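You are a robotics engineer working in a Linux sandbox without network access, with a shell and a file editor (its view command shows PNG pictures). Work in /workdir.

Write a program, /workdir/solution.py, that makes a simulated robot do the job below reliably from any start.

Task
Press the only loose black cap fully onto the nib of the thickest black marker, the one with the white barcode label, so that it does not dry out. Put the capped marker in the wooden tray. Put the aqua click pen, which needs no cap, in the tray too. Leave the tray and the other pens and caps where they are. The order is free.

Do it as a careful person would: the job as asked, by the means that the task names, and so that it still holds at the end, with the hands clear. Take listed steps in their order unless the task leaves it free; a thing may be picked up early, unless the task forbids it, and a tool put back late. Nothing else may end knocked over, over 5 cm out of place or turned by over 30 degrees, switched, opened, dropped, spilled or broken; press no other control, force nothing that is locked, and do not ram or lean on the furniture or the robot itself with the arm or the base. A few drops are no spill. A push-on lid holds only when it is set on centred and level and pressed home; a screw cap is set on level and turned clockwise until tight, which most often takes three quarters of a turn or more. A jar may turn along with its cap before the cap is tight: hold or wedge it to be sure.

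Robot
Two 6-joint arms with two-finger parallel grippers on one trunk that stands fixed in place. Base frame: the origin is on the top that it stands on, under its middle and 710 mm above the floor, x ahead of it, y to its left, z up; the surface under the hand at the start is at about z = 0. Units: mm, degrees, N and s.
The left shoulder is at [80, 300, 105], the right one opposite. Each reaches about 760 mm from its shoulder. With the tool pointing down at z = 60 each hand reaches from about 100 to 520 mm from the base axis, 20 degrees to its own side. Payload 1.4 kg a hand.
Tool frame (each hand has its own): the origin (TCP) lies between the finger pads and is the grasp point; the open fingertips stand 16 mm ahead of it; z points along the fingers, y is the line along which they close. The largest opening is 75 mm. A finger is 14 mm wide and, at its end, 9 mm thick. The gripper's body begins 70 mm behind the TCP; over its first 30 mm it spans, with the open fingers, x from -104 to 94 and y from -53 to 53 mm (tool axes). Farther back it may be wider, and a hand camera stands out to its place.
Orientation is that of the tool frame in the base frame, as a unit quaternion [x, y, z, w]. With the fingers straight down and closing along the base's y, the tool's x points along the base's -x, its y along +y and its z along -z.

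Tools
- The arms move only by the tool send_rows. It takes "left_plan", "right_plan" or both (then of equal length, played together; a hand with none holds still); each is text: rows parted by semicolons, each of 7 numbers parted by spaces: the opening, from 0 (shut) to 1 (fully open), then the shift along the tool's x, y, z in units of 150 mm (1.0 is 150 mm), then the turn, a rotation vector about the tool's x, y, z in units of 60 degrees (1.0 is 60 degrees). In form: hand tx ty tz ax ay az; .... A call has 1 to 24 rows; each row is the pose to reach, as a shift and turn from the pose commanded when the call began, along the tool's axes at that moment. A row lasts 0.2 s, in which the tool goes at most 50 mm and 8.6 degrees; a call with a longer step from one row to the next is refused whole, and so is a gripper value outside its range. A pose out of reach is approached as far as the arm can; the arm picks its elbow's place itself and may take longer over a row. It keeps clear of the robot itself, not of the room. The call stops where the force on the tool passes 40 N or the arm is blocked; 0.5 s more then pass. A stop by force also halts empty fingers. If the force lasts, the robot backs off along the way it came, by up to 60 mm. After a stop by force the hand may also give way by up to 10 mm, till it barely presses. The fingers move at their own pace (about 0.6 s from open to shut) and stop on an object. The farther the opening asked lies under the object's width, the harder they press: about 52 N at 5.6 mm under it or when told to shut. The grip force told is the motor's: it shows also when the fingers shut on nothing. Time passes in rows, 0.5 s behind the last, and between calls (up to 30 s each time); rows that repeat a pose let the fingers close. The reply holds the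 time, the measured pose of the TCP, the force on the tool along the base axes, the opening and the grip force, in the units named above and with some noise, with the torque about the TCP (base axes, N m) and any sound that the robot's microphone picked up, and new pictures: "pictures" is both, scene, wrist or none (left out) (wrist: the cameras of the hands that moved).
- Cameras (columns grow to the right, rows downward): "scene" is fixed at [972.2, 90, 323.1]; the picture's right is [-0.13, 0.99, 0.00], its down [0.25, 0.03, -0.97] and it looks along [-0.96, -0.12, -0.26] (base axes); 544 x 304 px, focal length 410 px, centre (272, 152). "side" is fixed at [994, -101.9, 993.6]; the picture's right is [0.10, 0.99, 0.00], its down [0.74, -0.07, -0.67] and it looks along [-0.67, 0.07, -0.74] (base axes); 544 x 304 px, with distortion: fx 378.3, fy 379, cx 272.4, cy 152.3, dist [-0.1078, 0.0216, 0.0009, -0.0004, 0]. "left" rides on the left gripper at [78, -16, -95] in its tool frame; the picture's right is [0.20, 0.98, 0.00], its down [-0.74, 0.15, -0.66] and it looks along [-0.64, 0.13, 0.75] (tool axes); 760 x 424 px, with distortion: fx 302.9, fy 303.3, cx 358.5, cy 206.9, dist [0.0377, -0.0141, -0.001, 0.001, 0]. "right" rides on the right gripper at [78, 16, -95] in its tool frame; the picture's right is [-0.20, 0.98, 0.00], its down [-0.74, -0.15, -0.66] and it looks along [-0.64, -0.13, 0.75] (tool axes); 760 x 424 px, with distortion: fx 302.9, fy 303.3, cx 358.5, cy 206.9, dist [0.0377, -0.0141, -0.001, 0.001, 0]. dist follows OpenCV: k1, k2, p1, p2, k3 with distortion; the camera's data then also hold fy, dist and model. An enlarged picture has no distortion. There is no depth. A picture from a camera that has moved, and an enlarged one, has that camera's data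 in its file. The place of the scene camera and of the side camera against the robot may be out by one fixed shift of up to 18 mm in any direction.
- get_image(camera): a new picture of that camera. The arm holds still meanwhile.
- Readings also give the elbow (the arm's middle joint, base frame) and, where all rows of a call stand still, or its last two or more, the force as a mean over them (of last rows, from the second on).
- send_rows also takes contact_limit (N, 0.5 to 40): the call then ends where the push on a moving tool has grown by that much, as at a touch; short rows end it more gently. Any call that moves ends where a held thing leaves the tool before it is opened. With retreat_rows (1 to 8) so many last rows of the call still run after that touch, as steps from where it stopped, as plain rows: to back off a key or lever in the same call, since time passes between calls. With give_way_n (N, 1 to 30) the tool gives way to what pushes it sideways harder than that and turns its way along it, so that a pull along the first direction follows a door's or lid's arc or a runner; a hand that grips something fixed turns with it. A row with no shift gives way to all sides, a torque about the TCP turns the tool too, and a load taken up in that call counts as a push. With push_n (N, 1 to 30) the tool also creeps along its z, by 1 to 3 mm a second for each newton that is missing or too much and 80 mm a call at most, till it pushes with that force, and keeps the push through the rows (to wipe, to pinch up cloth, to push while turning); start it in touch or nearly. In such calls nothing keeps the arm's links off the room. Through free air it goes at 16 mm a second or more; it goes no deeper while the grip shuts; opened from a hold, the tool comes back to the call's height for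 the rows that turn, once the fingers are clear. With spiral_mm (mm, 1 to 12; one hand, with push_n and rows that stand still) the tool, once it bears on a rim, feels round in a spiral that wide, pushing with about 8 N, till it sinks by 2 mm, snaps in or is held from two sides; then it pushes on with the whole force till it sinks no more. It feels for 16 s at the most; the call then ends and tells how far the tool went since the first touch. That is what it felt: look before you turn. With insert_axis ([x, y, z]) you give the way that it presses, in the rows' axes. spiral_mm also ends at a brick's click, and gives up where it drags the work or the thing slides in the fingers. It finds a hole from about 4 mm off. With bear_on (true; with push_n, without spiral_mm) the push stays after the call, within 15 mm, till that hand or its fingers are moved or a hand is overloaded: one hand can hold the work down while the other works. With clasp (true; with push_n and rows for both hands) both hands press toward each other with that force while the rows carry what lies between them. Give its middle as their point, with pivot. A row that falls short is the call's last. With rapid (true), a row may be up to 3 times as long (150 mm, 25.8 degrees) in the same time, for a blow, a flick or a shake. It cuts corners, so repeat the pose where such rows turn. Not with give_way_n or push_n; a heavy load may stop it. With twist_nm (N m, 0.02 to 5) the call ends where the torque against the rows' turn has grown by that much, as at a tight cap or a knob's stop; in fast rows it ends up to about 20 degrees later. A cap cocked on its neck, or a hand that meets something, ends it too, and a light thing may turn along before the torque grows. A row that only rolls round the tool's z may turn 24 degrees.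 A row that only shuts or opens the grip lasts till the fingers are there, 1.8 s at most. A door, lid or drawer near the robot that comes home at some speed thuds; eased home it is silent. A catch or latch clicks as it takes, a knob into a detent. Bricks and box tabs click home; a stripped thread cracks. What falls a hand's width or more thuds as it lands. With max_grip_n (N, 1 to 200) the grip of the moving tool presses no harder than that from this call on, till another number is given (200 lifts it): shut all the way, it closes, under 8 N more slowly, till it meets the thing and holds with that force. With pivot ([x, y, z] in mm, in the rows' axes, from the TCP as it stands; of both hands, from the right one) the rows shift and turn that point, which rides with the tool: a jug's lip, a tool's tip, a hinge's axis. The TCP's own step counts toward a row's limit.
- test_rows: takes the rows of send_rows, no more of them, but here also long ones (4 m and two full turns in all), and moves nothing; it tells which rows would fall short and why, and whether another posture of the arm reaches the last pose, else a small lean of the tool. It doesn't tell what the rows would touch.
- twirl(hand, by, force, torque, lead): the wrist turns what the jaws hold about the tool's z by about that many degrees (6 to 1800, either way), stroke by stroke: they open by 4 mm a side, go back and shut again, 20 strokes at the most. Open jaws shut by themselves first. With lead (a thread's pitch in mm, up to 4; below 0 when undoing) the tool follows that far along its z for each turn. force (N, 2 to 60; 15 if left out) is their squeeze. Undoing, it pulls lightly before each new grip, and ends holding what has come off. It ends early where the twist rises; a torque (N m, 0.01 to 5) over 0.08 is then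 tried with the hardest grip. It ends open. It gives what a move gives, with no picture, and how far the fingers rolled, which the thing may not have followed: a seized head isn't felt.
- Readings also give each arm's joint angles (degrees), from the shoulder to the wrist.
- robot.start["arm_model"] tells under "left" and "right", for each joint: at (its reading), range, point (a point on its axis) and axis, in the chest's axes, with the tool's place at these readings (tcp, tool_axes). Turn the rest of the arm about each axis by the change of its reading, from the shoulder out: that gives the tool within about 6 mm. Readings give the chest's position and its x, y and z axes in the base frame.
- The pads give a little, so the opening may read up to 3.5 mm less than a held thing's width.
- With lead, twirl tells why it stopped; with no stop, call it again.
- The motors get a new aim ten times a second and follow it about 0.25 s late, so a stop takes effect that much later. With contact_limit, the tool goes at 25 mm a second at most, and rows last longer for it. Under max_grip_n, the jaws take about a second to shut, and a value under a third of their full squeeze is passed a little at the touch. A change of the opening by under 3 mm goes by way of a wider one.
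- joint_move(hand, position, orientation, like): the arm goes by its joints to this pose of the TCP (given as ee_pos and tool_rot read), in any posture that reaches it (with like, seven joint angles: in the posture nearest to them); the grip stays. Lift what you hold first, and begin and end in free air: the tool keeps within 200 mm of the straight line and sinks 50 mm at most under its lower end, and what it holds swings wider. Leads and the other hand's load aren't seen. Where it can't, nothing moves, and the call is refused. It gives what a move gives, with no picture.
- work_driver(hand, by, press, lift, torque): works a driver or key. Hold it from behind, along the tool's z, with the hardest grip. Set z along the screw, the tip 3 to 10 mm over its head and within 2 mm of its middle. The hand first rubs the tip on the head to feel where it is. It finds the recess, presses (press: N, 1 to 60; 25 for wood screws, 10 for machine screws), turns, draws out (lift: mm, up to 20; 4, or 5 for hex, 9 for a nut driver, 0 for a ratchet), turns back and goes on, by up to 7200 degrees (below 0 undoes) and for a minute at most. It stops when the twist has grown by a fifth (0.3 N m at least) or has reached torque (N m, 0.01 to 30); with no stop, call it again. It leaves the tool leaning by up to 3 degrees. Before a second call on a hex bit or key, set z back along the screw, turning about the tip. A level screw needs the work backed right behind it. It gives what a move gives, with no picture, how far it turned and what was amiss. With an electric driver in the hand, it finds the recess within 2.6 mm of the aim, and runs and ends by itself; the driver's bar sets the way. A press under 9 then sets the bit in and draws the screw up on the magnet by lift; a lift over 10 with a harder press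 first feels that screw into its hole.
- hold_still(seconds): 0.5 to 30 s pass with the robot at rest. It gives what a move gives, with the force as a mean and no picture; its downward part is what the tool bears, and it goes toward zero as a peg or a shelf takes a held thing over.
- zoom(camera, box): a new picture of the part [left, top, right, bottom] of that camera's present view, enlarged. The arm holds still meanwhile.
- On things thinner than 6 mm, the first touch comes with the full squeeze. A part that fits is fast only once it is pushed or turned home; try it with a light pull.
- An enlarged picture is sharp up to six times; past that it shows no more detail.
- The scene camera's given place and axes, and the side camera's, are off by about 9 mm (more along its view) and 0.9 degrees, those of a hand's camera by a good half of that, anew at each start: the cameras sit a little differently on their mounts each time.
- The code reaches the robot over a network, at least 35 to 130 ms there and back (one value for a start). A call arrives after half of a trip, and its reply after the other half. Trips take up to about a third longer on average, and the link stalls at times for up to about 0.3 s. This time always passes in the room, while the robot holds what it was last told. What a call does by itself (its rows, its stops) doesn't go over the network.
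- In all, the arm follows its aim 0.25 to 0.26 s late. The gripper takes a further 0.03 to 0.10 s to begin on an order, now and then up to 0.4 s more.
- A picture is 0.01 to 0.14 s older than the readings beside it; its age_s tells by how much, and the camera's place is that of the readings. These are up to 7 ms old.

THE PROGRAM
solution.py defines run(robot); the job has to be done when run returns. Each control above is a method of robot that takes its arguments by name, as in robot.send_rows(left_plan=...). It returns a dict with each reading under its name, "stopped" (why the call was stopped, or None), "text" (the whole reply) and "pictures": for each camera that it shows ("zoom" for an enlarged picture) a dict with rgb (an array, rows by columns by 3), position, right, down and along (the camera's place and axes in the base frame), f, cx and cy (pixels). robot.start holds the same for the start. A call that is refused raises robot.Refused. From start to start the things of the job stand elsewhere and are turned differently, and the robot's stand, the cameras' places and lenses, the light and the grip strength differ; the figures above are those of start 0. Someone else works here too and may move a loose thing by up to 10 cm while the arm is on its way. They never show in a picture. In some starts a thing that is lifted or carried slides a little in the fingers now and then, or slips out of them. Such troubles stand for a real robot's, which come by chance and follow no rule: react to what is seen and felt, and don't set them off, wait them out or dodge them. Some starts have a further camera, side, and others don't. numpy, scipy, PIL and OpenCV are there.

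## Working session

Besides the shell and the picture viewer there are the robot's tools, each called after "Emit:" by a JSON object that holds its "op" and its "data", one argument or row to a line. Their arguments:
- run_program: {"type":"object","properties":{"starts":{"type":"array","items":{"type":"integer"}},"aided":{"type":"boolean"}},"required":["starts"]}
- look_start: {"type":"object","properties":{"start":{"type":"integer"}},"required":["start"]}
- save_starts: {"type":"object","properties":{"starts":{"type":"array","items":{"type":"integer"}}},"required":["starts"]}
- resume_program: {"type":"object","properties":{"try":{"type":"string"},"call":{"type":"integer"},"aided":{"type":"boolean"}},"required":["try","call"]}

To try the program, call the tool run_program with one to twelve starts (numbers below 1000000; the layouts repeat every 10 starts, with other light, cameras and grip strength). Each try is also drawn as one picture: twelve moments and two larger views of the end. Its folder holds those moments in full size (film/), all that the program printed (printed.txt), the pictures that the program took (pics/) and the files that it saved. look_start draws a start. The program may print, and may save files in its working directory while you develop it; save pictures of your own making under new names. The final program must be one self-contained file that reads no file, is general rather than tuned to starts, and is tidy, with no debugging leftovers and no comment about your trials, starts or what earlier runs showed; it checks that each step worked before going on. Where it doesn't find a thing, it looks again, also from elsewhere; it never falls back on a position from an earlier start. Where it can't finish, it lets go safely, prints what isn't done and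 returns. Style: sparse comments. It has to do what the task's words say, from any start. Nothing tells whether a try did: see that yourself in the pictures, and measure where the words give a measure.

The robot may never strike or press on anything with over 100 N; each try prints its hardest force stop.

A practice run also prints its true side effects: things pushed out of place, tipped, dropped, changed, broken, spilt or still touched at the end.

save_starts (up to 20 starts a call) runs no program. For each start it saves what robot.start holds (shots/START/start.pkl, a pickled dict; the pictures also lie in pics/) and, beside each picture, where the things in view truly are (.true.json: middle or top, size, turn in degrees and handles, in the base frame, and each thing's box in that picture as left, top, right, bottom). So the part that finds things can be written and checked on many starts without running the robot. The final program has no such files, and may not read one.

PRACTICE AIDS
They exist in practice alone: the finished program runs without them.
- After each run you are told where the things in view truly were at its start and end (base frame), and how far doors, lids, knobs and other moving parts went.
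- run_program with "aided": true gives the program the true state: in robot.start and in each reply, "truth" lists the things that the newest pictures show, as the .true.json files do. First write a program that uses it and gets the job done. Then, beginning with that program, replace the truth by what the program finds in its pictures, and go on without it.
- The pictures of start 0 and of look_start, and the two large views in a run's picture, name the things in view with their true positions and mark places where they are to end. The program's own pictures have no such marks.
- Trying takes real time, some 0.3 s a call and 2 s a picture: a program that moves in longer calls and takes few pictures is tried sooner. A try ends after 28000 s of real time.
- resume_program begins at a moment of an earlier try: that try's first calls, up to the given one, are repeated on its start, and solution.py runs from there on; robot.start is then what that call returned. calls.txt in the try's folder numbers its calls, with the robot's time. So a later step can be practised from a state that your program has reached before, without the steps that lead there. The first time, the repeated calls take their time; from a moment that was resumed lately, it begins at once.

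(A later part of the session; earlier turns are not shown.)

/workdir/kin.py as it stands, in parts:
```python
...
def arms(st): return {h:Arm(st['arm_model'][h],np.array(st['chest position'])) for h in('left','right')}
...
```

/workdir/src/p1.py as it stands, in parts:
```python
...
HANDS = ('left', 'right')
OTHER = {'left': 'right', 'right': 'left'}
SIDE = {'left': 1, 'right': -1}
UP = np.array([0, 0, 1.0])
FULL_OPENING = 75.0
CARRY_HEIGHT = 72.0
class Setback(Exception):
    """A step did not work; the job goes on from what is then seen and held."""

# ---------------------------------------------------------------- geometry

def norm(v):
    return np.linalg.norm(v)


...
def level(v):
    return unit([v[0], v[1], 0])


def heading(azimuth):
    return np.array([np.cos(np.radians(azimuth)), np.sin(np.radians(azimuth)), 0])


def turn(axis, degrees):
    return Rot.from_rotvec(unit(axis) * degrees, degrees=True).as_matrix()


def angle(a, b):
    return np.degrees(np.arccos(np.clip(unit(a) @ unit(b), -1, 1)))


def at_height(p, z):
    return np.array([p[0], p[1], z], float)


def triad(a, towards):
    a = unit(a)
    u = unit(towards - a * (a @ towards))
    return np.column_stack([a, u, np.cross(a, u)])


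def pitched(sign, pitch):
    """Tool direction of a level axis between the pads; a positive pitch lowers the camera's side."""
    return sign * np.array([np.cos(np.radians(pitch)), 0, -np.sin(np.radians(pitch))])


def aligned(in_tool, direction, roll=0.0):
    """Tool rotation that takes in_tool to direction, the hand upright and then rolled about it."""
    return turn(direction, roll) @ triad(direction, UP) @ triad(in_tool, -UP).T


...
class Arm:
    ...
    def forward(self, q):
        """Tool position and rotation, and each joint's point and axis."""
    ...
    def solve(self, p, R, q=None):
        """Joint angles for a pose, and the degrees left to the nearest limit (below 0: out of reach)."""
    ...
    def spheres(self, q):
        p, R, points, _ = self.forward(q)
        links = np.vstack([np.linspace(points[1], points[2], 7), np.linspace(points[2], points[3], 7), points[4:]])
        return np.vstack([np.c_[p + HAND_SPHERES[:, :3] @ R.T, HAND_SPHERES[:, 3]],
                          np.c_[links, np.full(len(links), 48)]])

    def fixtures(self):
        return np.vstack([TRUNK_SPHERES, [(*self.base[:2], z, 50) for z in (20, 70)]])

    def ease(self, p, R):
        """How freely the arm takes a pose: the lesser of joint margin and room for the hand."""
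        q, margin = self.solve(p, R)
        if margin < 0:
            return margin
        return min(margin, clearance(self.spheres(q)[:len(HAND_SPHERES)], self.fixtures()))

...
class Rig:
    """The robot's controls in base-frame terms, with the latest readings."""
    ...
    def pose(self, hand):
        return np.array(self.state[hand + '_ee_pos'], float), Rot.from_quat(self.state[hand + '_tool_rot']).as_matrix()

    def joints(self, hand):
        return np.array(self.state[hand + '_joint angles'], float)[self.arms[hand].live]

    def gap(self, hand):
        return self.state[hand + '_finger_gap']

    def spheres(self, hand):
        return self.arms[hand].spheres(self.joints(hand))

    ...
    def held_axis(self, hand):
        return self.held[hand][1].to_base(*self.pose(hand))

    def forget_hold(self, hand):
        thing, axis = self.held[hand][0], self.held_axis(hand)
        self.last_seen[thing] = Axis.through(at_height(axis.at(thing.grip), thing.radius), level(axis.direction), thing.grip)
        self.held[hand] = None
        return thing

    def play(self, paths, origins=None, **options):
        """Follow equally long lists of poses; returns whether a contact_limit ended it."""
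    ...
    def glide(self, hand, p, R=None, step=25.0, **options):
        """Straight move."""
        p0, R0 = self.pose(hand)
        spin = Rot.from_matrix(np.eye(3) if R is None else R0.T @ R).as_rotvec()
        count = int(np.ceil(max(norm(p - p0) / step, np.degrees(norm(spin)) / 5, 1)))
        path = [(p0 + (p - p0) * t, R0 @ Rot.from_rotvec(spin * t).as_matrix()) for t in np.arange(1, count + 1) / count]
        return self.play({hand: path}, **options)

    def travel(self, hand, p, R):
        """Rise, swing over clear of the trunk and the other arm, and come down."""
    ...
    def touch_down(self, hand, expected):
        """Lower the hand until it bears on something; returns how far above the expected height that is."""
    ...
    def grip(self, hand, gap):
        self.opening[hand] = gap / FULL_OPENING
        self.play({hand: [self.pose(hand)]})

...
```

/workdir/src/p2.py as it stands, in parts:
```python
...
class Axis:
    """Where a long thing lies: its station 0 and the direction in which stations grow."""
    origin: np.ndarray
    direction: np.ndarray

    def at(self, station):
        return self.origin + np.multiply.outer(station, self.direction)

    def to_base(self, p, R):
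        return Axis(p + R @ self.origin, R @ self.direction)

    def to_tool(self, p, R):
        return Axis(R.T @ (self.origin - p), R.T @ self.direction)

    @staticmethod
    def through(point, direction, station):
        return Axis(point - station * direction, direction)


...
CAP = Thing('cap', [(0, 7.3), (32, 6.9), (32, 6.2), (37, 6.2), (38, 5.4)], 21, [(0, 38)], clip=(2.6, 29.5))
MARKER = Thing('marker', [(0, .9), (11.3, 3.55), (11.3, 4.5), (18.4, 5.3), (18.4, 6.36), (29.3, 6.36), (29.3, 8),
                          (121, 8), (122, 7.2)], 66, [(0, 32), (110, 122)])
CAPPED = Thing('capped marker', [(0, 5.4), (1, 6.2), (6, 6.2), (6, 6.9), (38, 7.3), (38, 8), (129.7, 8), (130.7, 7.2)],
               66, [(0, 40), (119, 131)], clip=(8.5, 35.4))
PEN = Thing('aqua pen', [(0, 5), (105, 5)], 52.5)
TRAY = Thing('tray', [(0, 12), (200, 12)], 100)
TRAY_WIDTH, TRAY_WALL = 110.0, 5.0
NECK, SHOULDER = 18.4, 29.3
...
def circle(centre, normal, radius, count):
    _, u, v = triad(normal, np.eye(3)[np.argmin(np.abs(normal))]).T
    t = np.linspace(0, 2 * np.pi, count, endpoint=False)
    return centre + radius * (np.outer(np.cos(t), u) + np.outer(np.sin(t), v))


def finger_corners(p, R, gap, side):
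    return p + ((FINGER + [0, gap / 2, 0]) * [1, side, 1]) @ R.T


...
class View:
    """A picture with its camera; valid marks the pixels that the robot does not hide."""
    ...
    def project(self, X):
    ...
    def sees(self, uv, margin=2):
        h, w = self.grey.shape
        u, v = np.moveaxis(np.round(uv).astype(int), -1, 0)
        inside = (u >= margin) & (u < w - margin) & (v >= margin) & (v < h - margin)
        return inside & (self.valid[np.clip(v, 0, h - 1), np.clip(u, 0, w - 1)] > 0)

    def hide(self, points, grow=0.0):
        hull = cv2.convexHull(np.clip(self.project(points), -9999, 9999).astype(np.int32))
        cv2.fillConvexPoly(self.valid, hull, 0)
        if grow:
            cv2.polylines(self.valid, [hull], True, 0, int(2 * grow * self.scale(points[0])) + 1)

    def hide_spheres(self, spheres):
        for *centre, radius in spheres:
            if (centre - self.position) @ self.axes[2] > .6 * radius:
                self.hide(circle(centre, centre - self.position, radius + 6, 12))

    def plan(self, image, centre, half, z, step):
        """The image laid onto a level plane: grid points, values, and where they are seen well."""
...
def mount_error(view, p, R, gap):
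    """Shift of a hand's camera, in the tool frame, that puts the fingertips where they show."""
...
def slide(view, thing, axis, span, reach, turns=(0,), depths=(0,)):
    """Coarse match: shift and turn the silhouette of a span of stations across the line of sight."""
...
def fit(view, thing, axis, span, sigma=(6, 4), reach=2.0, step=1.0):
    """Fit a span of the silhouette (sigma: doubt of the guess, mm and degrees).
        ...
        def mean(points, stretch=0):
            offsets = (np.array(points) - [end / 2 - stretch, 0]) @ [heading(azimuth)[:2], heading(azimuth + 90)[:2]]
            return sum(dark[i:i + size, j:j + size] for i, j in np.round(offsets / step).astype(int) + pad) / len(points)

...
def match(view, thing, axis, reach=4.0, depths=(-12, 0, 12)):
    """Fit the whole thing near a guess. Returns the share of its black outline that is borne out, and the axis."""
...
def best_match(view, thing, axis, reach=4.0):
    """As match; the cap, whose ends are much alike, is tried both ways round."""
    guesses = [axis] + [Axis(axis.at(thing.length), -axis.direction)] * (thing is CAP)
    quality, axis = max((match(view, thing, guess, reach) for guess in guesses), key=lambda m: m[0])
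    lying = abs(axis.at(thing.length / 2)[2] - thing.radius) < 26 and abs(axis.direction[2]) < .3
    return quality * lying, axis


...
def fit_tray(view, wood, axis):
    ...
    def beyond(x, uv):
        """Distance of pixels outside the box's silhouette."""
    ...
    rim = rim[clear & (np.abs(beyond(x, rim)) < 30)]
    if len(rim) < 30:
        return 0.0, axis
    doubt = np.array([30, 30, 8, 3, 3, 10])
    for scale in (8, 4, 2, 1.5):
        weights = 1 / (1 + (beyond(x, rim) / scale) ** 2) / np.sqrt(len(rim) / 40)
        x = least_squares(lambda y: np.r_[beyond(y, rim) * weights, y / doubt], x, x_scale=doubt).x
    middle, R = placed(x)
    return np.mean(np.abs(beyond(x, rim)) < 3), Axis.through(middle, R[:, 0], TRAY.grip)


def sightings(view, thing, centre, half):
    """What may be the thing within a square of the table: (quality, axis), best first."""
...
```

View /workdir/v/m.png

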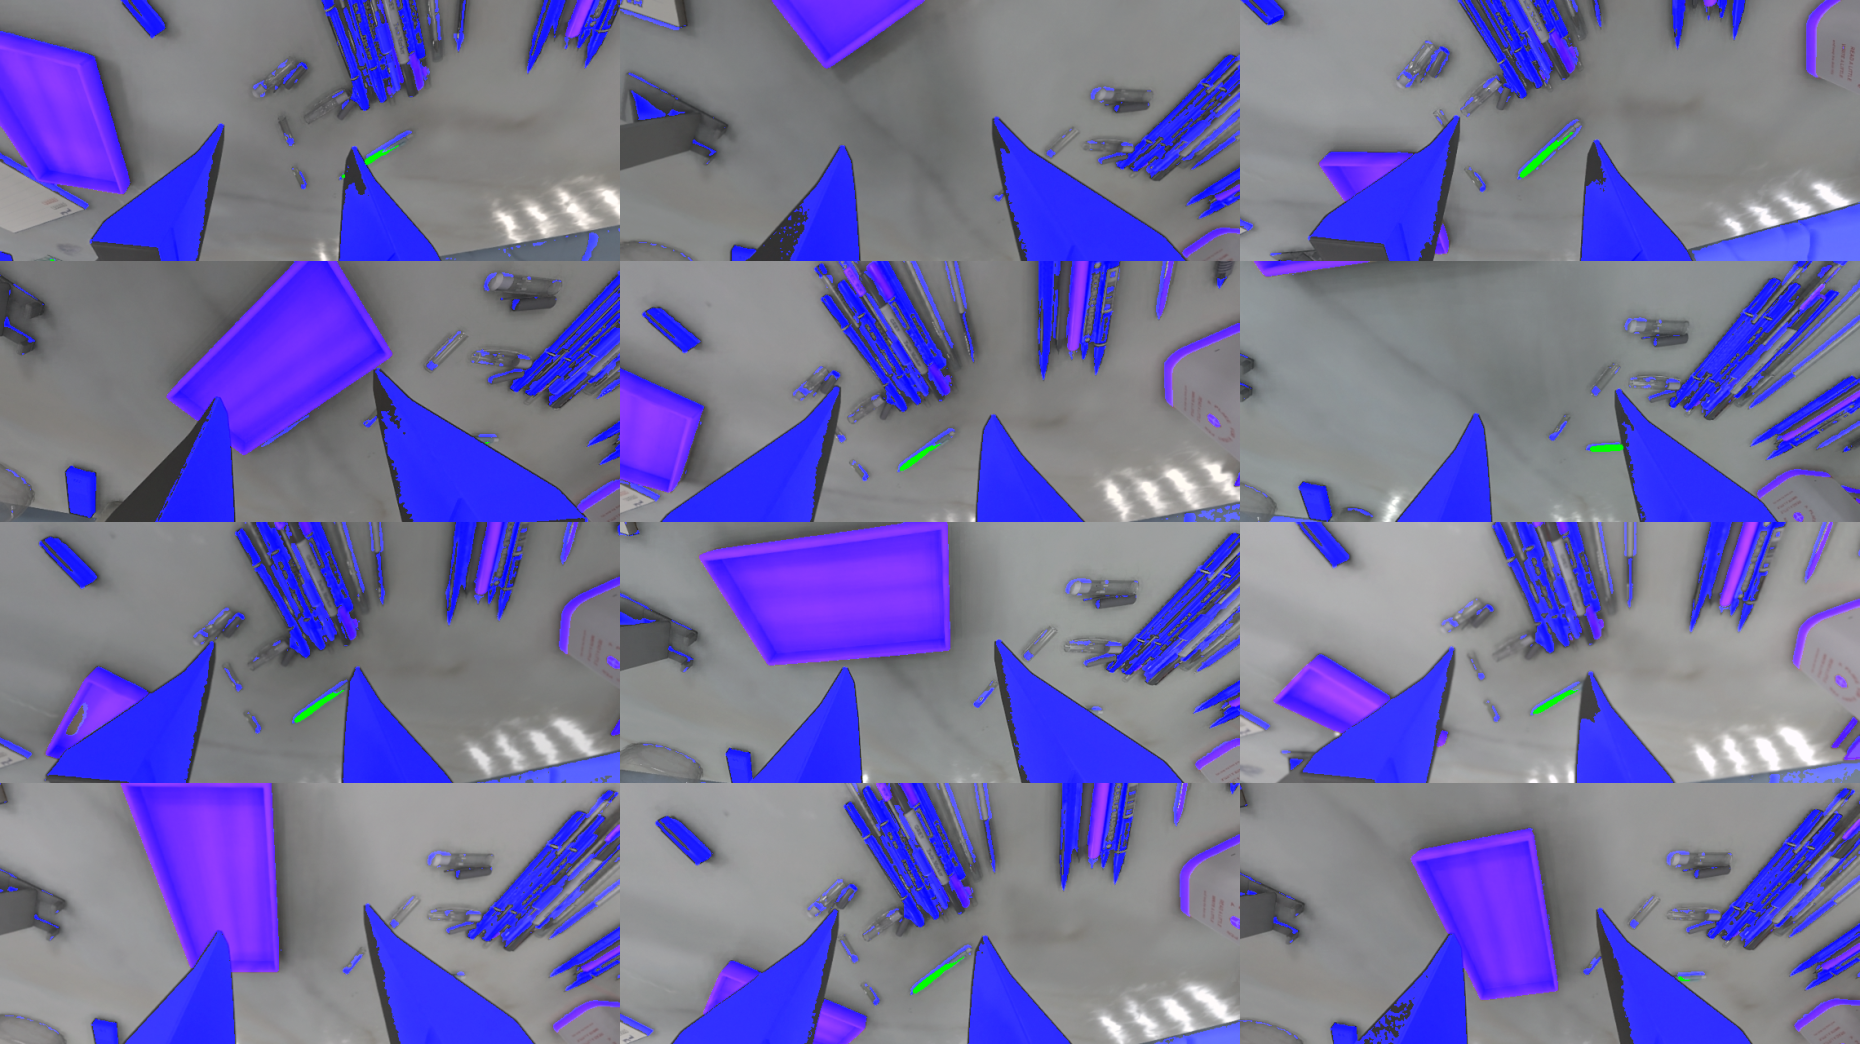

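```bash
cd /workdir && python3 - <<'EOF'
s=open('src/p2.py').read()
s=s.replace('''    return np.mean(np.abs(beyond(x, rim)) < 3), Axis.through(middle, R[:, 0], TRAY.grip)''','''    probes = np.array([(a, b, 1) for a in np.linspace(-1, 1, 7) for b in (-1, 0, 1)]) * box[-1]
    in_view = view.sees(view.project(middle + probes @ R.T)).mean()
    return np.mean(np.abs(beyond(x, rim)) < 3) * min(.5 + in_view, 1), Axis.through(middle, R[:, 0], TRAY.grip)''')
s=s.replace('''    @staticmethod
    def through(''','''    def levelled(self, station):
        return Axis.through(self.at(station), level(self.direction), station)

    def flipped(self, length):
        return Axis(self.at(length), -self.direction)

    def moved(self, shift):
        return Axis(self.origin + shift, self.direction)

    @staticmethod
    def through(''')
s=s.replace("[axis] + [Axis(axis.at(thing.length), -axis.direction)] * (thing is CAP)","[axis, axis.flipped(thing.length)] if thing is CAP else [axis]")
open('src/p2.py','w').write(s)
EOF
cat > src/p3.py <<'EOF'


class Eyes:
    """The hand cameras, calibrated on the fingertips, and a map of where the table is bare."""

    MAP_CENTRE, MAP_HALF, MAP_STEP = (320, 0), 240, 4

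    def __init__(self, rig):
        self.rig = rig
        self.lens, self.white, self.mounts = {}, {}, {hand: [] for hand in HANDS}
        self.bare = np.zeros([2 * self.MAP_HALF // self.MAP_STEP + 1] * 2, np.uint8)

    def look(self, hand, axis=None, span=None, margin=10, show_held=False):
        """A picture from a hand; with axis, enlarged on that span of its stations."""
        rig = self.rig
        p, R = rig.pose(hand)
        picture = rig.picture(hand, None if axis is None else self.box(hand, axis.to_tool(p, R), span, margin))
        if hand not in self.lens:
            self.lens[hand] = lens = View(picture, R.T @ (picture['position'] - p))
            lens.axes = lens.axes @ R
            colour = np.median((lens.rgb[:140] + 1) / (lens.grey[:140, :, None] + 1), (0, 1))
            self.white[hand] = colour / colour.mean()
        lens, mounts = self.lens[hand], self.mounts[hand]
        view = View(picture, p + R @ lens.position, self.white[hand])
        if axis is None and rig.gap(hand) > 70 and len(mounts) < 5:
            error = mount_error(view, p, R, rig.gap(hand))
            if error is not None:
                mounts.append(lens.position + error)
                lens.position = np.median(mounts, 0)
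                view.position = p + R @ lens.position
        for side in (1, -1):
            view.hide(finger_corners(p, R, rig.gap(hand), side), 1.5)
        view.hide(p + np.array([(x, y, z) for x, z in ((5, -55), (-90, -50), (5, -80)) for y in (-70, 70)]) @ R.T)
        if not show_held:
            view.hide_spheres(np.vstack([rig.spheres(OTHER[hand]), rig.arms[hand].fixtures()]))
            for holder in HANDS:
                if rig.held[holder]:
                    ends = rig.held_axis(holder).at(np.array([-8, rig.held[holder][0].length + 8]))
                    view.hide(np.vstack([circle(end, ends[1] - ends[0], 12, 8) for end in ends]))
        if axis is None and p[2] > 90:
            _, clutter, seen = view.plan(view.clutter(), self.MAP_CENTRE, self.MAP_HALF, 4, self.MAP_STEP)
            self.bare[seen] = clutter[seen] < .08
        return view

    def box(self, hand, axis, span, margin):
        lens = self.lens[hand]
        size = np.array(lens.grey.shape[::-1]) - 1
        uv = lens.project((axis.at(np.array(span))[:, None] + margin * np.vstack([np.eye(3), -np.eye(3)])).reshape(-1, 3))
        low, high = np.clip(uv.min(0), 0, size), np.clip(uv.max(0), 0, size)
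        half = size / 2 * max(((high - low) / size).max(), .2)
        middle = np.clip((low + high) / 2, half, size - half)
        return np.r_[middle - half, middle + half]

    def cells(self, points):
        cells = np.round((points[..., :2] - self.MAP_CENTRE + self.MAP_HALF) / self.MAP_STEP).astype(int)
        return np.clip(cells, 0, len(self.bare) - 1)

    def mark(self, thing, axis, bare):
        ends = self.cells(axis.at(np.array([0, thing.length])))[:, ::-1]
        cv2.line(self.bare, *map(tuple, ends.tolist()), int(bare), 11 if bare else 4)

    def roomiest(self, footprints, near):
        """Table points, ordered by how much bare table lies around a footprint (offsets) put there."""
        room = cv2.distanceTransform(np.pad(self.bare, 1), cv2.DIST_L2, 5)[1:-1, 1:-1] * self.MAP_STEP
        spots = np.array([(x, y, 0) for x in range(170, 451, 15) for y in range(-180, 181, 15)], float)
        ranked = []
        for k, footprint in enumerate(footprints):
            around = room[tuple(np.moveaxis(self.cells(spots[:, None] + footprint), -1, 0))]
            score = np.minimum(around, 55).min(1) + .1 * around.mean(1) - .03 * np.linalg.norm(spots - near, axis=1)
            ranked += [(value, k, spot) for value, spot in zip(score, spots)]
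        return [(k, spot) for _, k, spot in sorted(ranked, key=lambda entry: -entry[0])]


# ---------------------------------------------------------------- pressing the cap on

def pose_for(hold, axis, station, roll=0.0):
    """Tool pose that brings a held axis onto the given one."""
    R = aligned(hold.direction, axis.direction, roll)
    return axis.at(station) - R @ hold.at(station), R


class Coupling:
    """Brings the nib (left hand) into the cap (right hand), watched by the right camera."""

    STIFFNESS = np.array([280, 280, 270, 12.5, 12.5, 12]) * 1e3  # N mm per radian

    def __init__(self, rig, eyes):
        self.rig, self.eyes = rig, eyes
        # The marker as the right camera sees it, which takes in both arms' reading errors.
        self.nib = rig.held['left'][1]
        self.aims = None

    def cap(self):
        return self.rig.held_axis('right')

    def marker(self):
        return self.nib.to_base(*self.rig.pose('left'))

    def depth(self):
        marker = self.marker()
        return (self.cap().origin - marker.origin) @ marker.direction

    def offset(self):
        marker, cap = self.marker(), self.cap()
        return norm(np.cross(marker.at(max(self.depth(), 8)) - cap.origin, cap.direction))

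    def see_cap(self, view, reach):
        span = (0, 20)
        axis = slide(view, CAP, self.cap(), span, reach, (-8, 0, 8))
        axis, _, good = fit(view, CAP, axis, span, (3, 6), 1.5, .5)
        if good.mean() < .55:
            return False
        self.rig.held['right'] = CAP, axis.to_tool(*self.rig.pose('right'))
        return True

    def see_nib(self, view, reach):
        span = (0, 40)
        axis = slide(view, MARKER, self.marker(), span, reach, (-10, -5, 0, 5, 10), np.linspace(-reach, reach, 5))
        axis, S, good = fit(view, MARKER, axis, span, (reach, 6), 2.0, .5)
        if good[S < 32].sum() < 55 or good[S < 32].mean() < .6:
            return False
        self.nib = axis.to_tool(*self.rig.pose('left'))
        return True

    def left_pose(self, line, depth, R):
        """Left tool pose, turned as little as may be from R, with the marker so deep along line."""
        R = Rot.align_vectors([line.direction], [R @ self.nib.direction])[0].as_matrix() @ R
        return line.origin - R @ self.nib.at(depth), R

    def line_up(self):
        """Servo the nib to just before the middle of the mouth."""
        rig = self.rig
        for step in range(9):
            cap = self.cap()
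            view = self.eyes.look('right', cap, (-45, 14), 55 if step == 0 else 14, show_held=True)
            if step and not self.see_cap(view, 3) or not self.see_nib(view, 30 if step == 0 else 7):
                raise Setback('cap and nib are not seen well')
            cap = self.cap()
            if step > 1 and self.offset() < (.8 if step < 5 else 2) and angle(self.marker().direction, -cap.direction) < 3:
                return
            line = Axis(cap.origin, -cap.direction)
            rig.glide('left', *self.left_pose(line, -12 if step == 0 else -3, rig.pose('left')[1]), step=8)
        raise Setback('the nib could not be lined up')

    def drive(self, steps):
        """Play (depth, force, sway, tilt) steps. The aims lead each joint by what that force bends it."""
        rig = self.rig
        if self.aims is None:
            self.rest = {hand: (*rig.pose(hand), rig.joints(hand)) for hand in HANDS}
            self.aims = {hand: rig.pose(hand) for hand in HANDS}
            self.line = Axis(self.cap().origin, -self.cap().direction)
        across = triad(self.line.direction, self.rest['right'][1][:, 1])[:, 1:]
        paths = {hand: [] for hand in HANDS}
        for depth, force, sway, tilt in steps:
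            tilted = Rot.from_rotvec(across @ tilt, degrees=True).apply(self.line.direction)
            poses = {'left': self.left_pose(Axis(self.line.origin + across @ sway, tilted), depth, self.rest['left'][1]),
                     'right': self.rest['right'][:2]}
            for hand, arm in rig.arms.items():
                q = arm.solve(*poses[hand], self.rest[hand][2])[0]
                points, axes = arm.forward(q)[2:]
                torques = np.cross(axes, self.line.origin - points) @ self.line.direction * -SIDE[hand] * force
                paths[hand].append(arm.forward(q + np.degrees(torques / self.STIFFNESS))[:2])
        origins, self.aims = self.aims, None
        rig.play(paths, origins)
        self.aims = {hand: path[-1] for hand, path in paths.items()}

    def push(self, depths, forces):
        self.drive([(depth, force, (0, 0), (0, 0)) for depth, force in np.broadcast(depths, forces)])

    def seat(self):
        """Enter the cap; tilted and circling under a light push, the neck's step slips past the rim."""
        load = 2.0
        self.push(np.linspace(0, NECK + 3, 8), 0)
        self.push(NECK + 3, [load / 2, load])
        for attempt, radius in enumerate((5, 7, 9, 7, 10, 12, 9, 12)):
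            if not 10 < self.depth() < SHOULDER + 9 or self.offset() > 9:
                raise Setback('the nib missed the cap')
            if self.depth() > NECK + 6.5:
                return
            tilt = 4 * heading(90 * (attempt // 3))[:2]
            swells = [min(1, phase / 90, (540 - phase) / 90) for phase in range(30, 541, 30)]
            self.drive([(NECK + 3, load, radius * swell * heading(30 * k)[:2], tilt * swell) for k, swell in enumerate(swells)])
            self.push(np.linspace(NECK + 6, SHOULDER + 2, 4), load)
        raise Setback('the cap does not slide over the neck')

    def press(self):
        """Press harder until the cap snaps home, ease off and try it with a light pull."""
        heard = len(self.rig.sounds)

        def sounded(word):
            return any(word in sound for sound in self.rig.sounds[heard:])

        for force in range(4, 23, 2):
            self.push(SHOULDER + 2, [force - 1, force])
            if sounded('snap') or self.offset() > 12:
                break
        self.push(SHOULDER, np.r_[np.arange(force - 1.5, 0, -1.5), 0])
        home = self.depth()
        self.push(SHOULDER, [-1, -2, -3, -3])
        fast = self.depth() > home - 5 and not sounded('pop')
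        self.push(self.depth(), [-2, -1, 0])
        if not fast:
            raise Setback('the cap does not hold')

    def part(self):
        """Draw the nib back out after a failure."""
        rig = self.rig
        if rig.held['left'] and self.depth() > -20:
            rig.glide('left', rig.pose('left')[0] + self.marker().direction * (self.depth() + 25), step=6)
EOF
cat > src/p4.py <<'EOF'


# ---------------------------------------------------------------- the job

# A grasp is a hand and the direction, in its tool frame, in which the thing's stations grow.
ANY_GRASP = [(hand, pitched(sign, pitch)) for pitch in (0, 12, 24, -15, 34) for hand in HANDS for sign in (1, -1)]
CAP_GRASPS = [('right', pitched(-1, pitch)) for pitch in (-15, -8, -22, 0)]
NIB_GRASPS = [('left', pitched(1, pitch)) for pitch in (12, 22, 0)]
ROLLS = (0, 10, -10, 20, -20)
MIDDLE = np.array([270, -20, 0.0])
SURE = {CAP: .8, MARKER: .7, CAPPED: .7, PEN: .8, TRAY: .8}


def hold_of(thing, direction):
    return Axis.through(np.array([0, 0, 16.5 - thing.radius]), direction, thing.grip)


def flat_distance(a, b):
    return norm((a - b)[:2])


class Job:
    def __init__(self, robot):
        self.rig = Rig(robot)
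        self.eyes = Eyes(self.rig)
        self.seen = self.rig.last_seen
        self.capped = False
        self.stowed = set()

    # ------------------------------------------------------------ looking

    def park(self, hand):
        rig = self.rig
        rig.opening[hand] = 1.0
        rig.travel(hand, np.array([290, 270 * SIDE[hand], 150.0]), aligned(pitched(1, 0), heading(180)))

    def overlook(self, spot, distance, hands=HANDS, wish=None, first_roll=0):
        """Bring a free hand's camera over a spot, or as near as it gets; wish is a (hand, rotation) to try first."""
        rig = self.rig
        hands = sorted((hand for hand in hands if not rig.held[hand]), key=lambda hand: norm(rig.arms[hand].base - spot))
        if not hands:
            raise Setback('no hand is free to look')
        spot = at_height(spot, 8)
        for _ in range(25):
            options = [wish] if wish and wish[0] in hands else []
            options += [(hand, aligned(pitched(1, pitch), turn(UP, roll) @ level(rig.arms[hand].base - spot)))
                        for hand in hands for pitch in (0, 12, 24) for roll in (first_roll, 0, 40, -40, 80, -80)]
            for hand, R in options:
                p = spot - R @ [-22, 0, distance]
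                if rig.arms[hand].ease(p, R) > 8:
                    rig.opening[hand] = 1.0
                    rig.travel(hand, p, R)
                    return hand
            spot = spot + 30 * level([300, 170 * SIDE[hands[0]] + .1, 0] - spot)
        raise Setback('no place to look from')

    def survey(self):
        """Calibrate the cameras, map the table and note where each thing seems to lie."""
        rig, best = self.rig, {}
        for hand in HANDS:
            rig.rise(hand, 148)
        for hand in HANDS:
            self.park(hand)
        for hand in HANDS:
            for k, (x, y) in enumerate([(330, 130), (170, 170), (200, 20), (330, 260), (400, 60), (260, 100)]):
                if k > 2 and len(self.eyes.mounts[hand]) > 2:
                    break
                spot = np.array([x, y * SIDE[hand], 0.0])
                self.overlook(spot, 142, [hand])
                view = self.eyes.look(hand)
                for thing in (CAP, MARKER, PEN, TRAY):
                    if best.get(thing, 0) < .9:
                        for quality, axis in sightings(view, thing, spot, 240)[:1]:
                            if quality > best.get(thing, .45):
                                best[thing], self.seen[thing] = quality, axis
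            self.park(hand)

    def examine(self, thing, axis, grasps):
        """Look closely at a lead, following it if it has moved. Returns the thing's axis, or None."""
        doubts = 0
        for _ in range(6):
            spot = axis.at(thing.length / 2)
            grasp = None if doubts else self.first_reachable(thing, axis, grasps)
            wish = grasp and (grasp[0], aligned(grasp[1], level(axis.direction)))
            hand = self.overlook(spot, 142 if thing is TRAY else 105, wish=wish, first_roll=-40 * doubts)
            found = sightings(self.eyes.look(hand), thing, spot, 135)
            if not found or found[0][0] < .4:
                return None
            quality, axis = found[0]
            if flat_distance(axis.at(thing.length / 2), spot) > 40:
                continue
            if thing.black:
                quality, axis = best_match(self.eyes.look(hand, axis, (0, thing.length), 20), thing, axis, 8)
            if quality > SURE[thing]:
                self.seen[thing] = axis = axis.levelled(thing.grip)
                return axis
            doubts += 1
            if doubts > 1 or quality < .35:
                break
        return None

    def find(self, thing, grasps=()):
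        """Search the table, beginning where the thing was last seen."""
        origin, tried = MIDDLE, []
        if thing in self.seen:
            origin = self.seen[thing].at(thing.grip)
            axis = self.examine(thing, self.seen[thing], grasps)
            if axis:
                return axis
        spots = [np.array([x, y, 0.0]) for x in (150, 270, 390) for y in (-300, -180, -60, 60, 180, 300)]
        for spot in sorted(spots, key=lambda spot: flat_distance(spot, origin)):
            view = self.eyes.look(self.overlook(spot, 142))
            for quality, lead in sightings(view, thing, spot, 240)[:2]:
                place = lead.at(thing.length / 2)
                if quality > .45 and (quality > .85 or all(flat_distance(place, other) > 40 for other in tried)):
                    tried.append(place)
                    axis = self.examine(thing, lead, grasps)
                    if axis:
                        return axis
        raise NotFound(thing)

    # ------------------------------------------------------------ picking up and putting down

    def reachable(self, hand, hold, axis, station, rolls=(0,), margin=10):
        """The first roll about the axis with which the hand can come down on it, or None."""
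        arm = self.rig.arms[hand]
        for roll in rolls:
            p, R = pose_for(hold, axis.levelled(station), station, roll)
            if arm.ease(p, R) > margin and arm.ease(at_height(p, CARRY_HEIGHT), R) > margin / 3:
                return roll
        return None

    def first_reachable(self, thing, axis, grasps, rolls=(0,), margin=10):
        for roll in rolls:
            for hand, direction in grasps:
                if self.reachable(hand, hold_of(thing, direction), axis, thing.grip, [roll], margin) is not None:
                    return hand, direction, roll
        return None

    def look_down(self, hand, thing, axis):
        """The thing's axis seen from just above it, or None if it is no longer there."""
        if thing.black:
            quality, seen = match(self.eyes.look(hand, axis, (0, thing.length), 22), thing, axis, 16)
            return seen.levelled(thing.grip) if quality > .55 else None
        for quality, seen in sightings(self.eyes.look(hand), thing, axis.at(thing.grip), 80):
            if quality > .7 and flat_distance(seen.at(thing.grip), axis.at(thing.grip)) < 40:
                return seen if seen.direction @ axis.direction > 0 else seen.flipped(thing.length)
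        return None

    def pick(self, thing, hand, direction, roll):
        """Take the thing from where it was last seen; returns whether it is held."""
        rig, axis, hold = self.rig, self.seen[thing], hold_of(thing, direction)
        for step, rise in enumerate((36, 20, 20, 20, 20)):
            p, R = pose_for(hold, axis, thing.grip, roll)
            p = p + rise * UP + level(R[:, 0]) * max(thing.length / 2 - 44, 0)
            rig.opening[hand] = (2 * thing.radius + (20 if step else 36)) / FULL_OPENING
            (rig.glide if step else rig.travel)(hand, p, R)
            before, axis = axis, self.look_down(hand, thing, axis)
            if axis is None:
                rig.rise(hand, CARRY_HEIGHT)
                return False
            self.seen[thing] = axis
            if step and flat_distance(axis.at(thing.grip), before.at(thing.grip)) < 4:
                break
        p, R = pose_for(hold, axis, thing.grip, roll)
        rig.glide(hand, p + 12 * UP, R, step=8)
        if rig.touch_down(hand, p[2]) < (8 if thing.black else 16):
            rig.grip(hand, 0)
            if -4.5 < rig.gap(hand) - 2 * thing.radius < 4.5:
                rig.held[hand] = thing, hold
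                self.eyes.mark(thing, axis, bare=True)
                rig.rise(hand, CARRY_HEIGHT)
                return True
            rig.grip(hand, 2 * thing.radius + 20)
        rig.rise(hand, CARRY_HEIGHT)
        return False

    def lower(self, hand, p):
        rig = self.rig
        rig.glide(hand, p + 22 * UP, step=12)
        return rig.touch_down(hand, p[2])

    def let_go(self, hand):
        rig = self.rig
        self.eyes.mark(rig.held[hand][0], rig.held_axis(hand), bare=False)
        rig.forget_hold(hand)
        rig.grip(hand, rig.gap(hand) + 13)
        rig.rise(hand, CARRY_HEIGHT)

    def lay_aside(self, hand, grasps=()):
        """Lay the held thing on bare table, where one of the given grasps can take it."""
        rig = self.rig
        thing, hold = rig.held[hand]
        azimuths = range(0, 360, 20)
        stations = np.linspace(0, thing.length, 7) - thing.grip
        ranked = self.eyes.roomiest([np.outer(stations, heading(azimuth)) for azimuth in azimuths], MIDDLE)
        for k, spot in ranked[:1500:3]:
            axis = Axis.through(at_height(spot, thing.radius), heading(azimuths[k]), thing.grip)
            if self.reachable(hand, hold, axis, thing.grip, margin=18) is None:
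                continue
            if not grasps or self.first_reachable(thing, axis, grasps[:2], margin=28):
                p, R = pose_for(hold, axis, thing.grip)
                rig.travel(hand, at_height(p, CARRY_HEIGHT), R)
                self.lower(hand, p)
                return self.let_go(hand)
        raise Setback(f'no bare place for the {thing.name}')

    def fetch(self, thing, grasps):
        """Get the thing into one of the given grasps, if need be by way of a better place. Returns the hand."""
        rig = self.rig
        for _ in range(6):
            axis = self.find(thing, grasps + ANY_GRASP)
            grasp = self.first_reachable(thing, axis, grasps)
            suits = grasp is not None
            grasp = grasp or self.first_reachable(thing, axis, ANY_GRASP) or self.first_reachable(thing, axis, ANY_GRASP, ROLLS, 2)
            if grasp is None:
                raise Setback(f'the {thing.name} lies out of reach')
            if rig.held[grasp[0]]:
                self.lay_aside(grasp[0])
            if self.pick(thing, *grasp):
                if suits:
                    return grasp[0]
                self.lay_aside(grasp[0], grasps)
        raise Setback(f'the {thing.name} could not be picked up')

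    # ------------------------------------------------------------ capping

    def capping_line(self, attempt):
        """A level line from the cap's mouth along the marker, over bare table as the right camera sees it."""
        rig = self.rig
        direction = heading((160, 150, 170)[attempt % 3])
        line = Axis(np.array([0, 0, CARRY_HEIGHT - 5]), direction)
        cap_hold, marker_hold = rig.held['right'][1], rig.held['left'][1]
        p, R = pose_for(cap_hold, line.flipped(0), 0, 45)
        camera = p + R @ self.eyes.lens['right'].position
        watched = line.at(np.linspace(-15, 45, 5))
        backdrop = camera + (watched - camera) * camera[2] / (camera[2] - line.origin[2])
        for _, spot in self.eyes.roomiest([np.vstack([backdrop, line.at(np.linspace(-35, 90, 6))])], MIDDLE):
            there = line.moved(spot)
            if (rig.arms['right'].ease(*pose_for(cap_hold, there.flipped(0), 0, 45)) > 22
                    and all(rig.arms['left'].ease(*pose_for(marker_hold, there, depth, 45)) > 22 for depth in (-15, SHOULDER))):
                return there
        raise Setback('no place to put the cap on')

    def put_cap_on(self, attempt):
        rig = self.rig
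        while not (rig.held['left'] and rig.held['right']):
            self.fetch(*((MARKER, NIB_GRASPS) if rig.held['right'] else (CAP, CAP_GRASPS)))
        line = self.capping_line(attempt)
        coupling = Coupling(rig, self.eyes)
        rig.travel('right', *pose_for(rig.held['right'][1], line.flipped(0), 0, 45))
        if not coupling.see_cap(self.eyes.look('right', coupling.cap(), (0, 25), 20, show_held=True), 12):
            self.lay_aside('right', CAP_GRASPS)
            raise Setback('the cap is not held well')
        rig.glide('right', *pose_for(rig.held['right'][1], line.flipped(0), 0, 45))
        p, R = pose_for(rig.held['left'][1], line, -10, 45)
        back = level(np.cross(line.direction, UP))
        rig.travel('left', p + 90 * back + 20 * line.direction, R)
        rig.glide('left', p - 38 * rig.pose('right')[1][:, 1] * np.sign(rig.pose('right')[1][:, 1] @ -back), R, step=15)
        try:
            coupling.line_up()
            coupling.seat()
            coupling.press()
        except Setback:
            coupling.part()
            raise
        self.capped = True
        hold = rig.held['left'][1]
        rig.held = {'left': (CAPPED, Axis.through(hold.at(SHOULDER), hold.direction, CAP.length)), 'right': None}
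        rig.grip('right', 42)
        p, R = rig.pose('right')
        rig.glide('right', p - 55 * R[:, 2], step=10)
        self.park('right')

    # ------------------------------------------------------------ the tray

    def berths(self, thing, tray, lane):
        """The two ways round that the thing can lie along the tray."""
        middle = at_height(tray.at(TRAY.grip), tray.at(TRAY.grip)[2] - TRAY.radius + 4 + thing.radius) + lane
        return [Axis.through(middle, sign * level(tray.direction), thing.length / 2) for sign in (1, -1)]

    def berth_for(self, hand, hold, thing, tray, lane, rolls, margin):
        for roll in rolls:
            for berth in self.berths(thing, tray, lane):
                if self.reachable(hand, hold, berth, thing.grip, [roll], margin) is not None:
                    return berth, roll
        return None

    def lane(self, thing, tray):
        """Offset from the tray's middle line, away from what already lies in it."""
        across = np.cross(UP, level(tray.direction))
        for other in self.stowed - {thing}:
            return across * np.copysign(21, across @ (tray.at(TRAY.grip) - self.seen[other].at(other.grip)))
        return across * np.copysign(15, across @ (MIDDLE - tray.at(TRAY.grip)))

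    def stow(self, thing):
        rig = self.rig
        tray = self.find(TRAY)
        lane = self.lane(thing, tray)
        grasps = []
        for rolls, margin in ((ROLLS[:1], 12), (ROLLS, 5)):
            grasps = grasps or [(hand, direction) for hand, direction in ANY_GRASP
                                if self.berth_for(hand, hold_of(thing, direction), thing, tray, lane, rolls, margin)]
        if not grasps:
            raise Setback('the tray is out of reach')
        hand = next((hand for hand in HANDS if rig.held[hand]), None)
        if hand and not self.berth_for(hand, rig.held[hand][1], thing, tray, lane, ROLLS, 5):
            self.lay_aside(hand, grasps)
            hand = None
        hand = hand or self.fetch(thing, grasps)
        hold, low = rig.held[hand][1], False
        for _ in range(7):
            berth = self.berth_for(hand, hold, thing, tray, lane, ROLLS, 2)
            if berth is None:
                raise Setback('the tray has moved out of reach')
            p, R = pose_for(hold, berth[0], thing.grip, berth[1])
            (rig.glide if low else rig.travel)(hand, p + 32 * UP if low else at_height(p, CARRY_HEIGHT + 6), R)
            found = sightings(self.eyes.look(hand), TRAY, p, 120)
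            if not found or found[0][0] < .6:
                rig.rise(hand, CARRY_HEIGHT)
                raise Setback('the tray is not where it was')
            moved = flat_distance(found[0][1].at(TRAY.grip), tray.at(TRAY.grip))
            turned = 90 - abs(90 - angle(found[0][1].direction, tray.direction))
            tray = found[0][1] if found[0][1].direction @ tray.direction > 0 else found[0][1].flipped(TRAY.length)
            across = np.cross(UP, level(tray.direction))
            self.seen[TRAY], lane = tray, across * np.copysign(norm(lane), across @ lane)
            still = moved < 14 and turned < 8
            if low and still:
                berth = self.berth_for(hand, hold, thing, tray, lane, [berth[1]], 0) or berth
                p = pose_for(hold, berth[0], thing.grip, berth[1])[0]
                rig.glide(hand, p + 32 * UP)
                if self.lower(hand, p) < 13:
                    return self.let_go(hand)
                still = False
            low = still
        raise Setback(f'the {thing.name} could not be laid in the tray')

    def check_tray(self, things):
        """Note which of the things are seen lying wholly inside the tray."""
        self.stowed = set()
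        tray = self.find(TRAY)
        hands = [min(HANDS, key=lambda hand: norm(self.rig.arms[hand].base - tray.at(TRAY.grip)))]
        for offset in (0, 45, -45):
            middle = tray.at(TRAY.grip)
            along = level(tray.direction) * np.sign(tray.direction @ (self.rig.arms[hands[0]].base - middle))
            wish = hands[0], aligned(pitched(1, 0), turn(UP, offset) @ along)
            view = self.eyes.look(self.overlook(middle, 120, hands, wish, offset))
            for _, tray in sightings(view, TRAY, middle, 60):
                frame = triad(level(tray.direction), UP)[:, [0, 2]]
                inner = np.array([TRAY.length, TRAY_WIDTH]) / 2 - TRAY_WALL + 3
                for thing in set(things) - self.stowed:
                    for quality, axis in sightings(view, thing, middle, 75)[:1]:
                        ends = axis.at(np.array([.1, .9]) * thing.length) - tray.at(TRAY.grip)
                        if quality > SURE[thing] - .08 and (np.abs(ends @ frame) < inner).all():
                            self.stowed.add(thing)
                            self.seen[thing] = axis
            if self.stowed == set(things):
                break

    # ------------------------------------------------------------ the whole

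    def work(self, attempt):
        if not self.capped:
            self.put_cap_on(attempt)
        wanted = [CAPPED, PEN]
        for thing in sorted(wanted, key=lambda thing: not any(held and held[0] is thing for held in self.rig.held.values())):
            if thing not in self.stowed:
                self.stow(thing)
                self.check_tray(self.stowed | {thing})
        if self.stowed != set(wanted):
            raise Setback('not both things are seen in the tray')

    def recover(self, setback):
        rig = self.rig
        for hand in HANDS:
            rig.rise(hand, CARRY_HEIGHT)
        if isinstance(setback, NotFound):
            for hand in HANDS:
                if rig.held[hand]:
                    self.lay_aside(hand)
            if setback.thing is CAPPED:
                self.find(MARKER)
                self.capped = False

    def finish(self):
        for hand in HANDS:
            if self.rig.held[hand]:
                self.lay_aside(hand)
        for hand in HANDS:
            self.park(hand)


def run(robot):
    job = Job(robot)
    job.survey()
    setback = None
    for attempt in range(12):
        try:
            if setback:
                job.recover(setback)
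            job.work(attempt)
            break
        except (Setback, robot.Refused) as error:
            setback = error
            print('Setback:', error)
    job.finish()
    undone = ['the marker is not capped'] * (not job.capped)
    undone += [f'the {thing.name} is not in the tray' for thing in (CAPPED, PEN) if thing not in job.stowed]
    print('Not done: ' + '; '.join(undone) if undone else 'Done: the capped marker and the aqua pen lie in the tray.')
EOF
python3 - <<'EOF'
s=open('src/p1.py').read()
s=s.replace('''

# ---------------------------------------------------------------- geometry''','''

class NotFound(Setback):
    def __init__(self, thing):
        super().__init__(f'the {thing.name} is not found')
        self.thing = thing


# ---------------------------------------------------------------- geometry''')
open('src/p1.py','w').write(s)
EOF
cat > dev.py <<'EOF'
import pickle,os,time,traceback,functools
np.set_printoptions(precision=1,suppress=True,linewidth=180)
LOG=[]; STACK=[]; RIG=[]; LINES=[]; NCALL=[0]
_print=print
def say(*a):
    t=RIG[0].state['t'] if RIG else 0
    LINES.append('%5.0f c%-3d p%-3d '%(t,NCALL[0],len(LOG))+' '*len(STACK)+' '.join(map(str,a)))
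def print(*a): say('!!',*a); _print(*a)
def fmt(x):
    if isinstance(x,Thing): return x.name
    if isinstance(x,Axis): return 'Ax(%s az%.0f el%.0f)'%(x.origin.round().astype(int),np.degrees(np.arctan2(x.direction[1],x.direction[0])),np.degrees(np.arcsin(x.direction[2])))
    if isinstance(x,float): return '%.2f'%x
    if isinstance(x,np.ndarray): return str(x.round(2))
    if isinstance(x,(list,tuple,set)): return '['+' '.join(map(fmt,x))+']' if len(x)<4 else '..'
    if isinstance(x,View): return ''
    return str(x)
def trace(owner,name,enter=False,post=None):
    f=getattr(owner,name) if owner else globals()[name]
    @functools.wraps(f)
    def g(*a,**k):
        args=' '.join(fmt(x) for x in (a[1:] if owner else a))
        if enter: say('>',name,args)
        STACK.append(name)
        try: r=f(*a,**k)
        finally: STACK.pop()
        if post: 
            m=post(a,r)
            if m: say(name,m)
        elif not enter or r is not None: say(name,'' if enter else args,'->',fmt(r))
        return r
    if owner: setattr(owner,name,g)
    else: globals()[name]=g
_picture=Rig.picture
def picture(self,hand,box=None):
    p=_picture(self,hand,box); NCALL[0]+=1
    st={k:v for k,v in self.state.items() if k not in('pictures','arm_model','text')}
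    LOG.append(dict(hand=hand,box=box,state=st,cam={k:v for k,v in p.items() if k!='rgb'},jpg=cv2.imencode('.png',np.asarray(p['rgb']))[1],tag='/'.join(STACK),held={h:v and (v[0].name,v[1].origin,v[1].direction) for h,v in self.held.items()}))
    return p
Rig.picture=picture
_note=Rig.note
def note(self,reply):
    NCALL[0]+=1
    if not RIG: RIG.append(self)
    ex=[l[:150] for l in reply['text'].split('\n') if l and not any(l.startswith(k) for k in('t:','left_','right_','chest','left joints','right joints')) and 'by as much as was asked' not in l]
    if ex: say('TEXT',ex)
    _note(self,reply)
Rig.note=note
if 'Job' in globals():
    for n in('survey','find','pick','lay_aside','put_cap_on','stow','recover','finish'): trace(Job,n,True)
    trace(Job,'examine',post=lambda a,r:a[1].name+' '+fmt(r)); trace(Job,'look_down',post=lambda a,r:fmt(r)); trace(Job,'capping_line')
    trace(Job,'check_tray',True,post=lambda a,r:fmt(a[0].stowed))
    trace(None,'sightings',post=lambda a,r:a[1].name+' '+fmt(r[:1]))
    trace(None,'match',post=lambda a,r:'' if 'sightings' in STACK else fmt(r))
    trace(Rig,'touch_down',post=lambda a,r:'%.1f z=%.1f F=%s'%(r,a[0].pose(a[1])[0][2],a[0].state[a[1]+'_wrist_force']))
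    trace(Rig,'grip',post=lambda a,r:'%s %.0f gap %.1f f %.0f'%(a[1],a[2],a[0].gap(a[1]),a[0].state[a[1]+'_grip_force']))
    trace(Coupling,'see_cap',post=lambda a,r:'%s %s'%(r,fmt(a[0].rig.held['right'][1])))
    def cp(c):
        R=c.rig.pose('right')[1]; m=c.marker(); cap=c.cap(); d=c.depth(); o=m.at(max(d,8))-cap.origin; o-=cap.direction*(o@cap.direction)
        return 'depth %.1f off %s ang %.1f'%(d,R.T@o,angle(m.direction,-cap.direction))
    trace(Coupling,'see_nib',post=lambda a,r:'%s %s'%(r,cp(a[0])))
    def dr(a,r):
        c=a[0]; S=c.rig.state
        if os.path.exists('/workdir/PICS'): c.eyes.look('right',c.cap(),(-45,14),14,show_held=True)
        return 'to %.0f F%.1f: %s Fm %.1f %.1f gaps %.1f %.1f'%(*a[1][-1][:2],cp(c),np.dot(S['left_wrist_force'],c.line.direction),np.dot(S['right_wrist_force'],c.line.direction),S['left_finger_gap'],S['right_finger_gap'])
    trace(Coupling,'drive',post=dr)
_run=run
def run(robot):
    if 'arm_model' not in robot.start: robot.start['arm_model']=pickle.load(open('/workdir/shots/2/start.pkl','rb'))['arm_model']
    try: _run(robot)
    except Exception: say(traceback.format_exc()); raise
    finally:
        pickle.dump((LOG,robot.start['arm_model']),open('log.pkl','wb')); open('trace.txt','w').write('\n'.join(LINES)+'\n')
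EOF
cat > build.sh <<'EOF'
cd /workdir; cat src/p?.py > main.py; cat main.py dev.py > solution.py; python3 -c "import solution"; wc -l main.py
EOF
touch PICS; sh build.sh
```

```text
1362 main.py
```

Emit:
{"op": "run_program", "data": {
  "starts": [5]
}}

```text
start 5: the program ran to its end; ended at 466 s after 391 calls; force stops 0; side effects: none; picture: runs/011_start5/film.png
truly, at the start (base frame, mm): thick black marker middle [180.0, 169.0, 8.0], turned -180.0 degrees; wooden pen tray middle [368.0, -218.0, 12.0], turned 110.0 degrees; aqua click pen middle [460.0, 64.0, 5.0], turned -160.0 degrees; black brush pen middle [373.0, 284.0, 5.0], turned -98.0 degrees; black double marker middle [367.0, 272.0, 5.0], turned -99.0 degrees; pen holder middle [477.0, 376.0, 51.0], turned -83.0 degrees; peach gel pen middle [346.0, 265.0, 5.0], turned -99.0 degrees; black sign pen middle [357.0, 239.0, 5.0], turned -99.0 degrees; grey twin-tip pen middle [337.0, 256.0, 4.0], turned -100.0 degrees; olive gel pen middle [333.0, 329.0, 4.0], turned -94.0 degrees; long double marker cap middle [302.0, 283.0, 6.0], turned 81.0 degrees; grey rollerball pen middle [334.0, 365.0, 5.0], turned -92.0 degrees; phone stand middle [452.0, -423.0, 37.0], turned -114.0 degrees; white gel pen cap middle [340.0, 156.0, 4.0], turned -90.0 degrees; frosted gel pen middle [300.0, 181.0, 4.0], turned -97.0 degrees; charcoal pencil guard middle [369.0, 143.0, 4.0], turned -88.0 degrees
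truly, at the end (base frame, mm): thick black marker middle [356.0, -204.0, 13.0], turned 20.0 degrees; wooden pen tray middle [368.0, -218.0, 12.0], turned 110.0 degrees; aqua click pen middle [387.0, -202.0, 9.0], turned 20.0 degrees; long double marker cap middle [302.0, 283.0, 6.0], turned 81.0 degrees; grey twin-tip pen middle [337.0, 256.0, 4.0], turned -100.0 degrees; peach gel pen middle [346.0, 265.0, 5.0], turned -99.0 degrees; black sign pen middle [357.0, 239.0, 5.0], turned -99.0 degrees; black double marker middle [367.0, 272.0, 5.0], turned -99.0 degrees; thick marker cap middle [372.0, -250.0, 13.0], turned -160.0 degrees; olive gel pen middle [333.0, 329.0, 4.0], turned -94.0 degrees; black brush pen middle [373.0, 284.0, 5.0], turned -98.0 degrees; frosted gel pen middle [300.0, 181.0, 4.0], turned -97.0 degrees; grey rollerball pen middle [334.0, 365.0, 5.0], turned -92.0 degrees; white gel pen middle [286.0, 156.0, 4.0], turned -90.0 degrees; white gel pen cap middle [340.0, 156.0, 4.0], turned -90.0 degrees; black charcoal pencil middle [308.0, 141.0, 4.0], turned -88.0 degrees
truly, parts that move: broad pen nib turns from 0 (shut) to 2 (open) degrees: 0 at the start, 0 to 0 on the way, 0 at the end; pen button slides from 0 (shut) to 5 (open) mm: -0 at the start, -0 to -0 on the way, -0 at the end; pen tip slides from 0 (shut) to 4 (open) mm: 0 at the start, 0 to 0 on the way, 0 at the end
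Setback: the aqua pen could not be picked up
Setback: the aqua pen could not be picked up
Done: the capped marker and the aqua pen lie in the tray.
```

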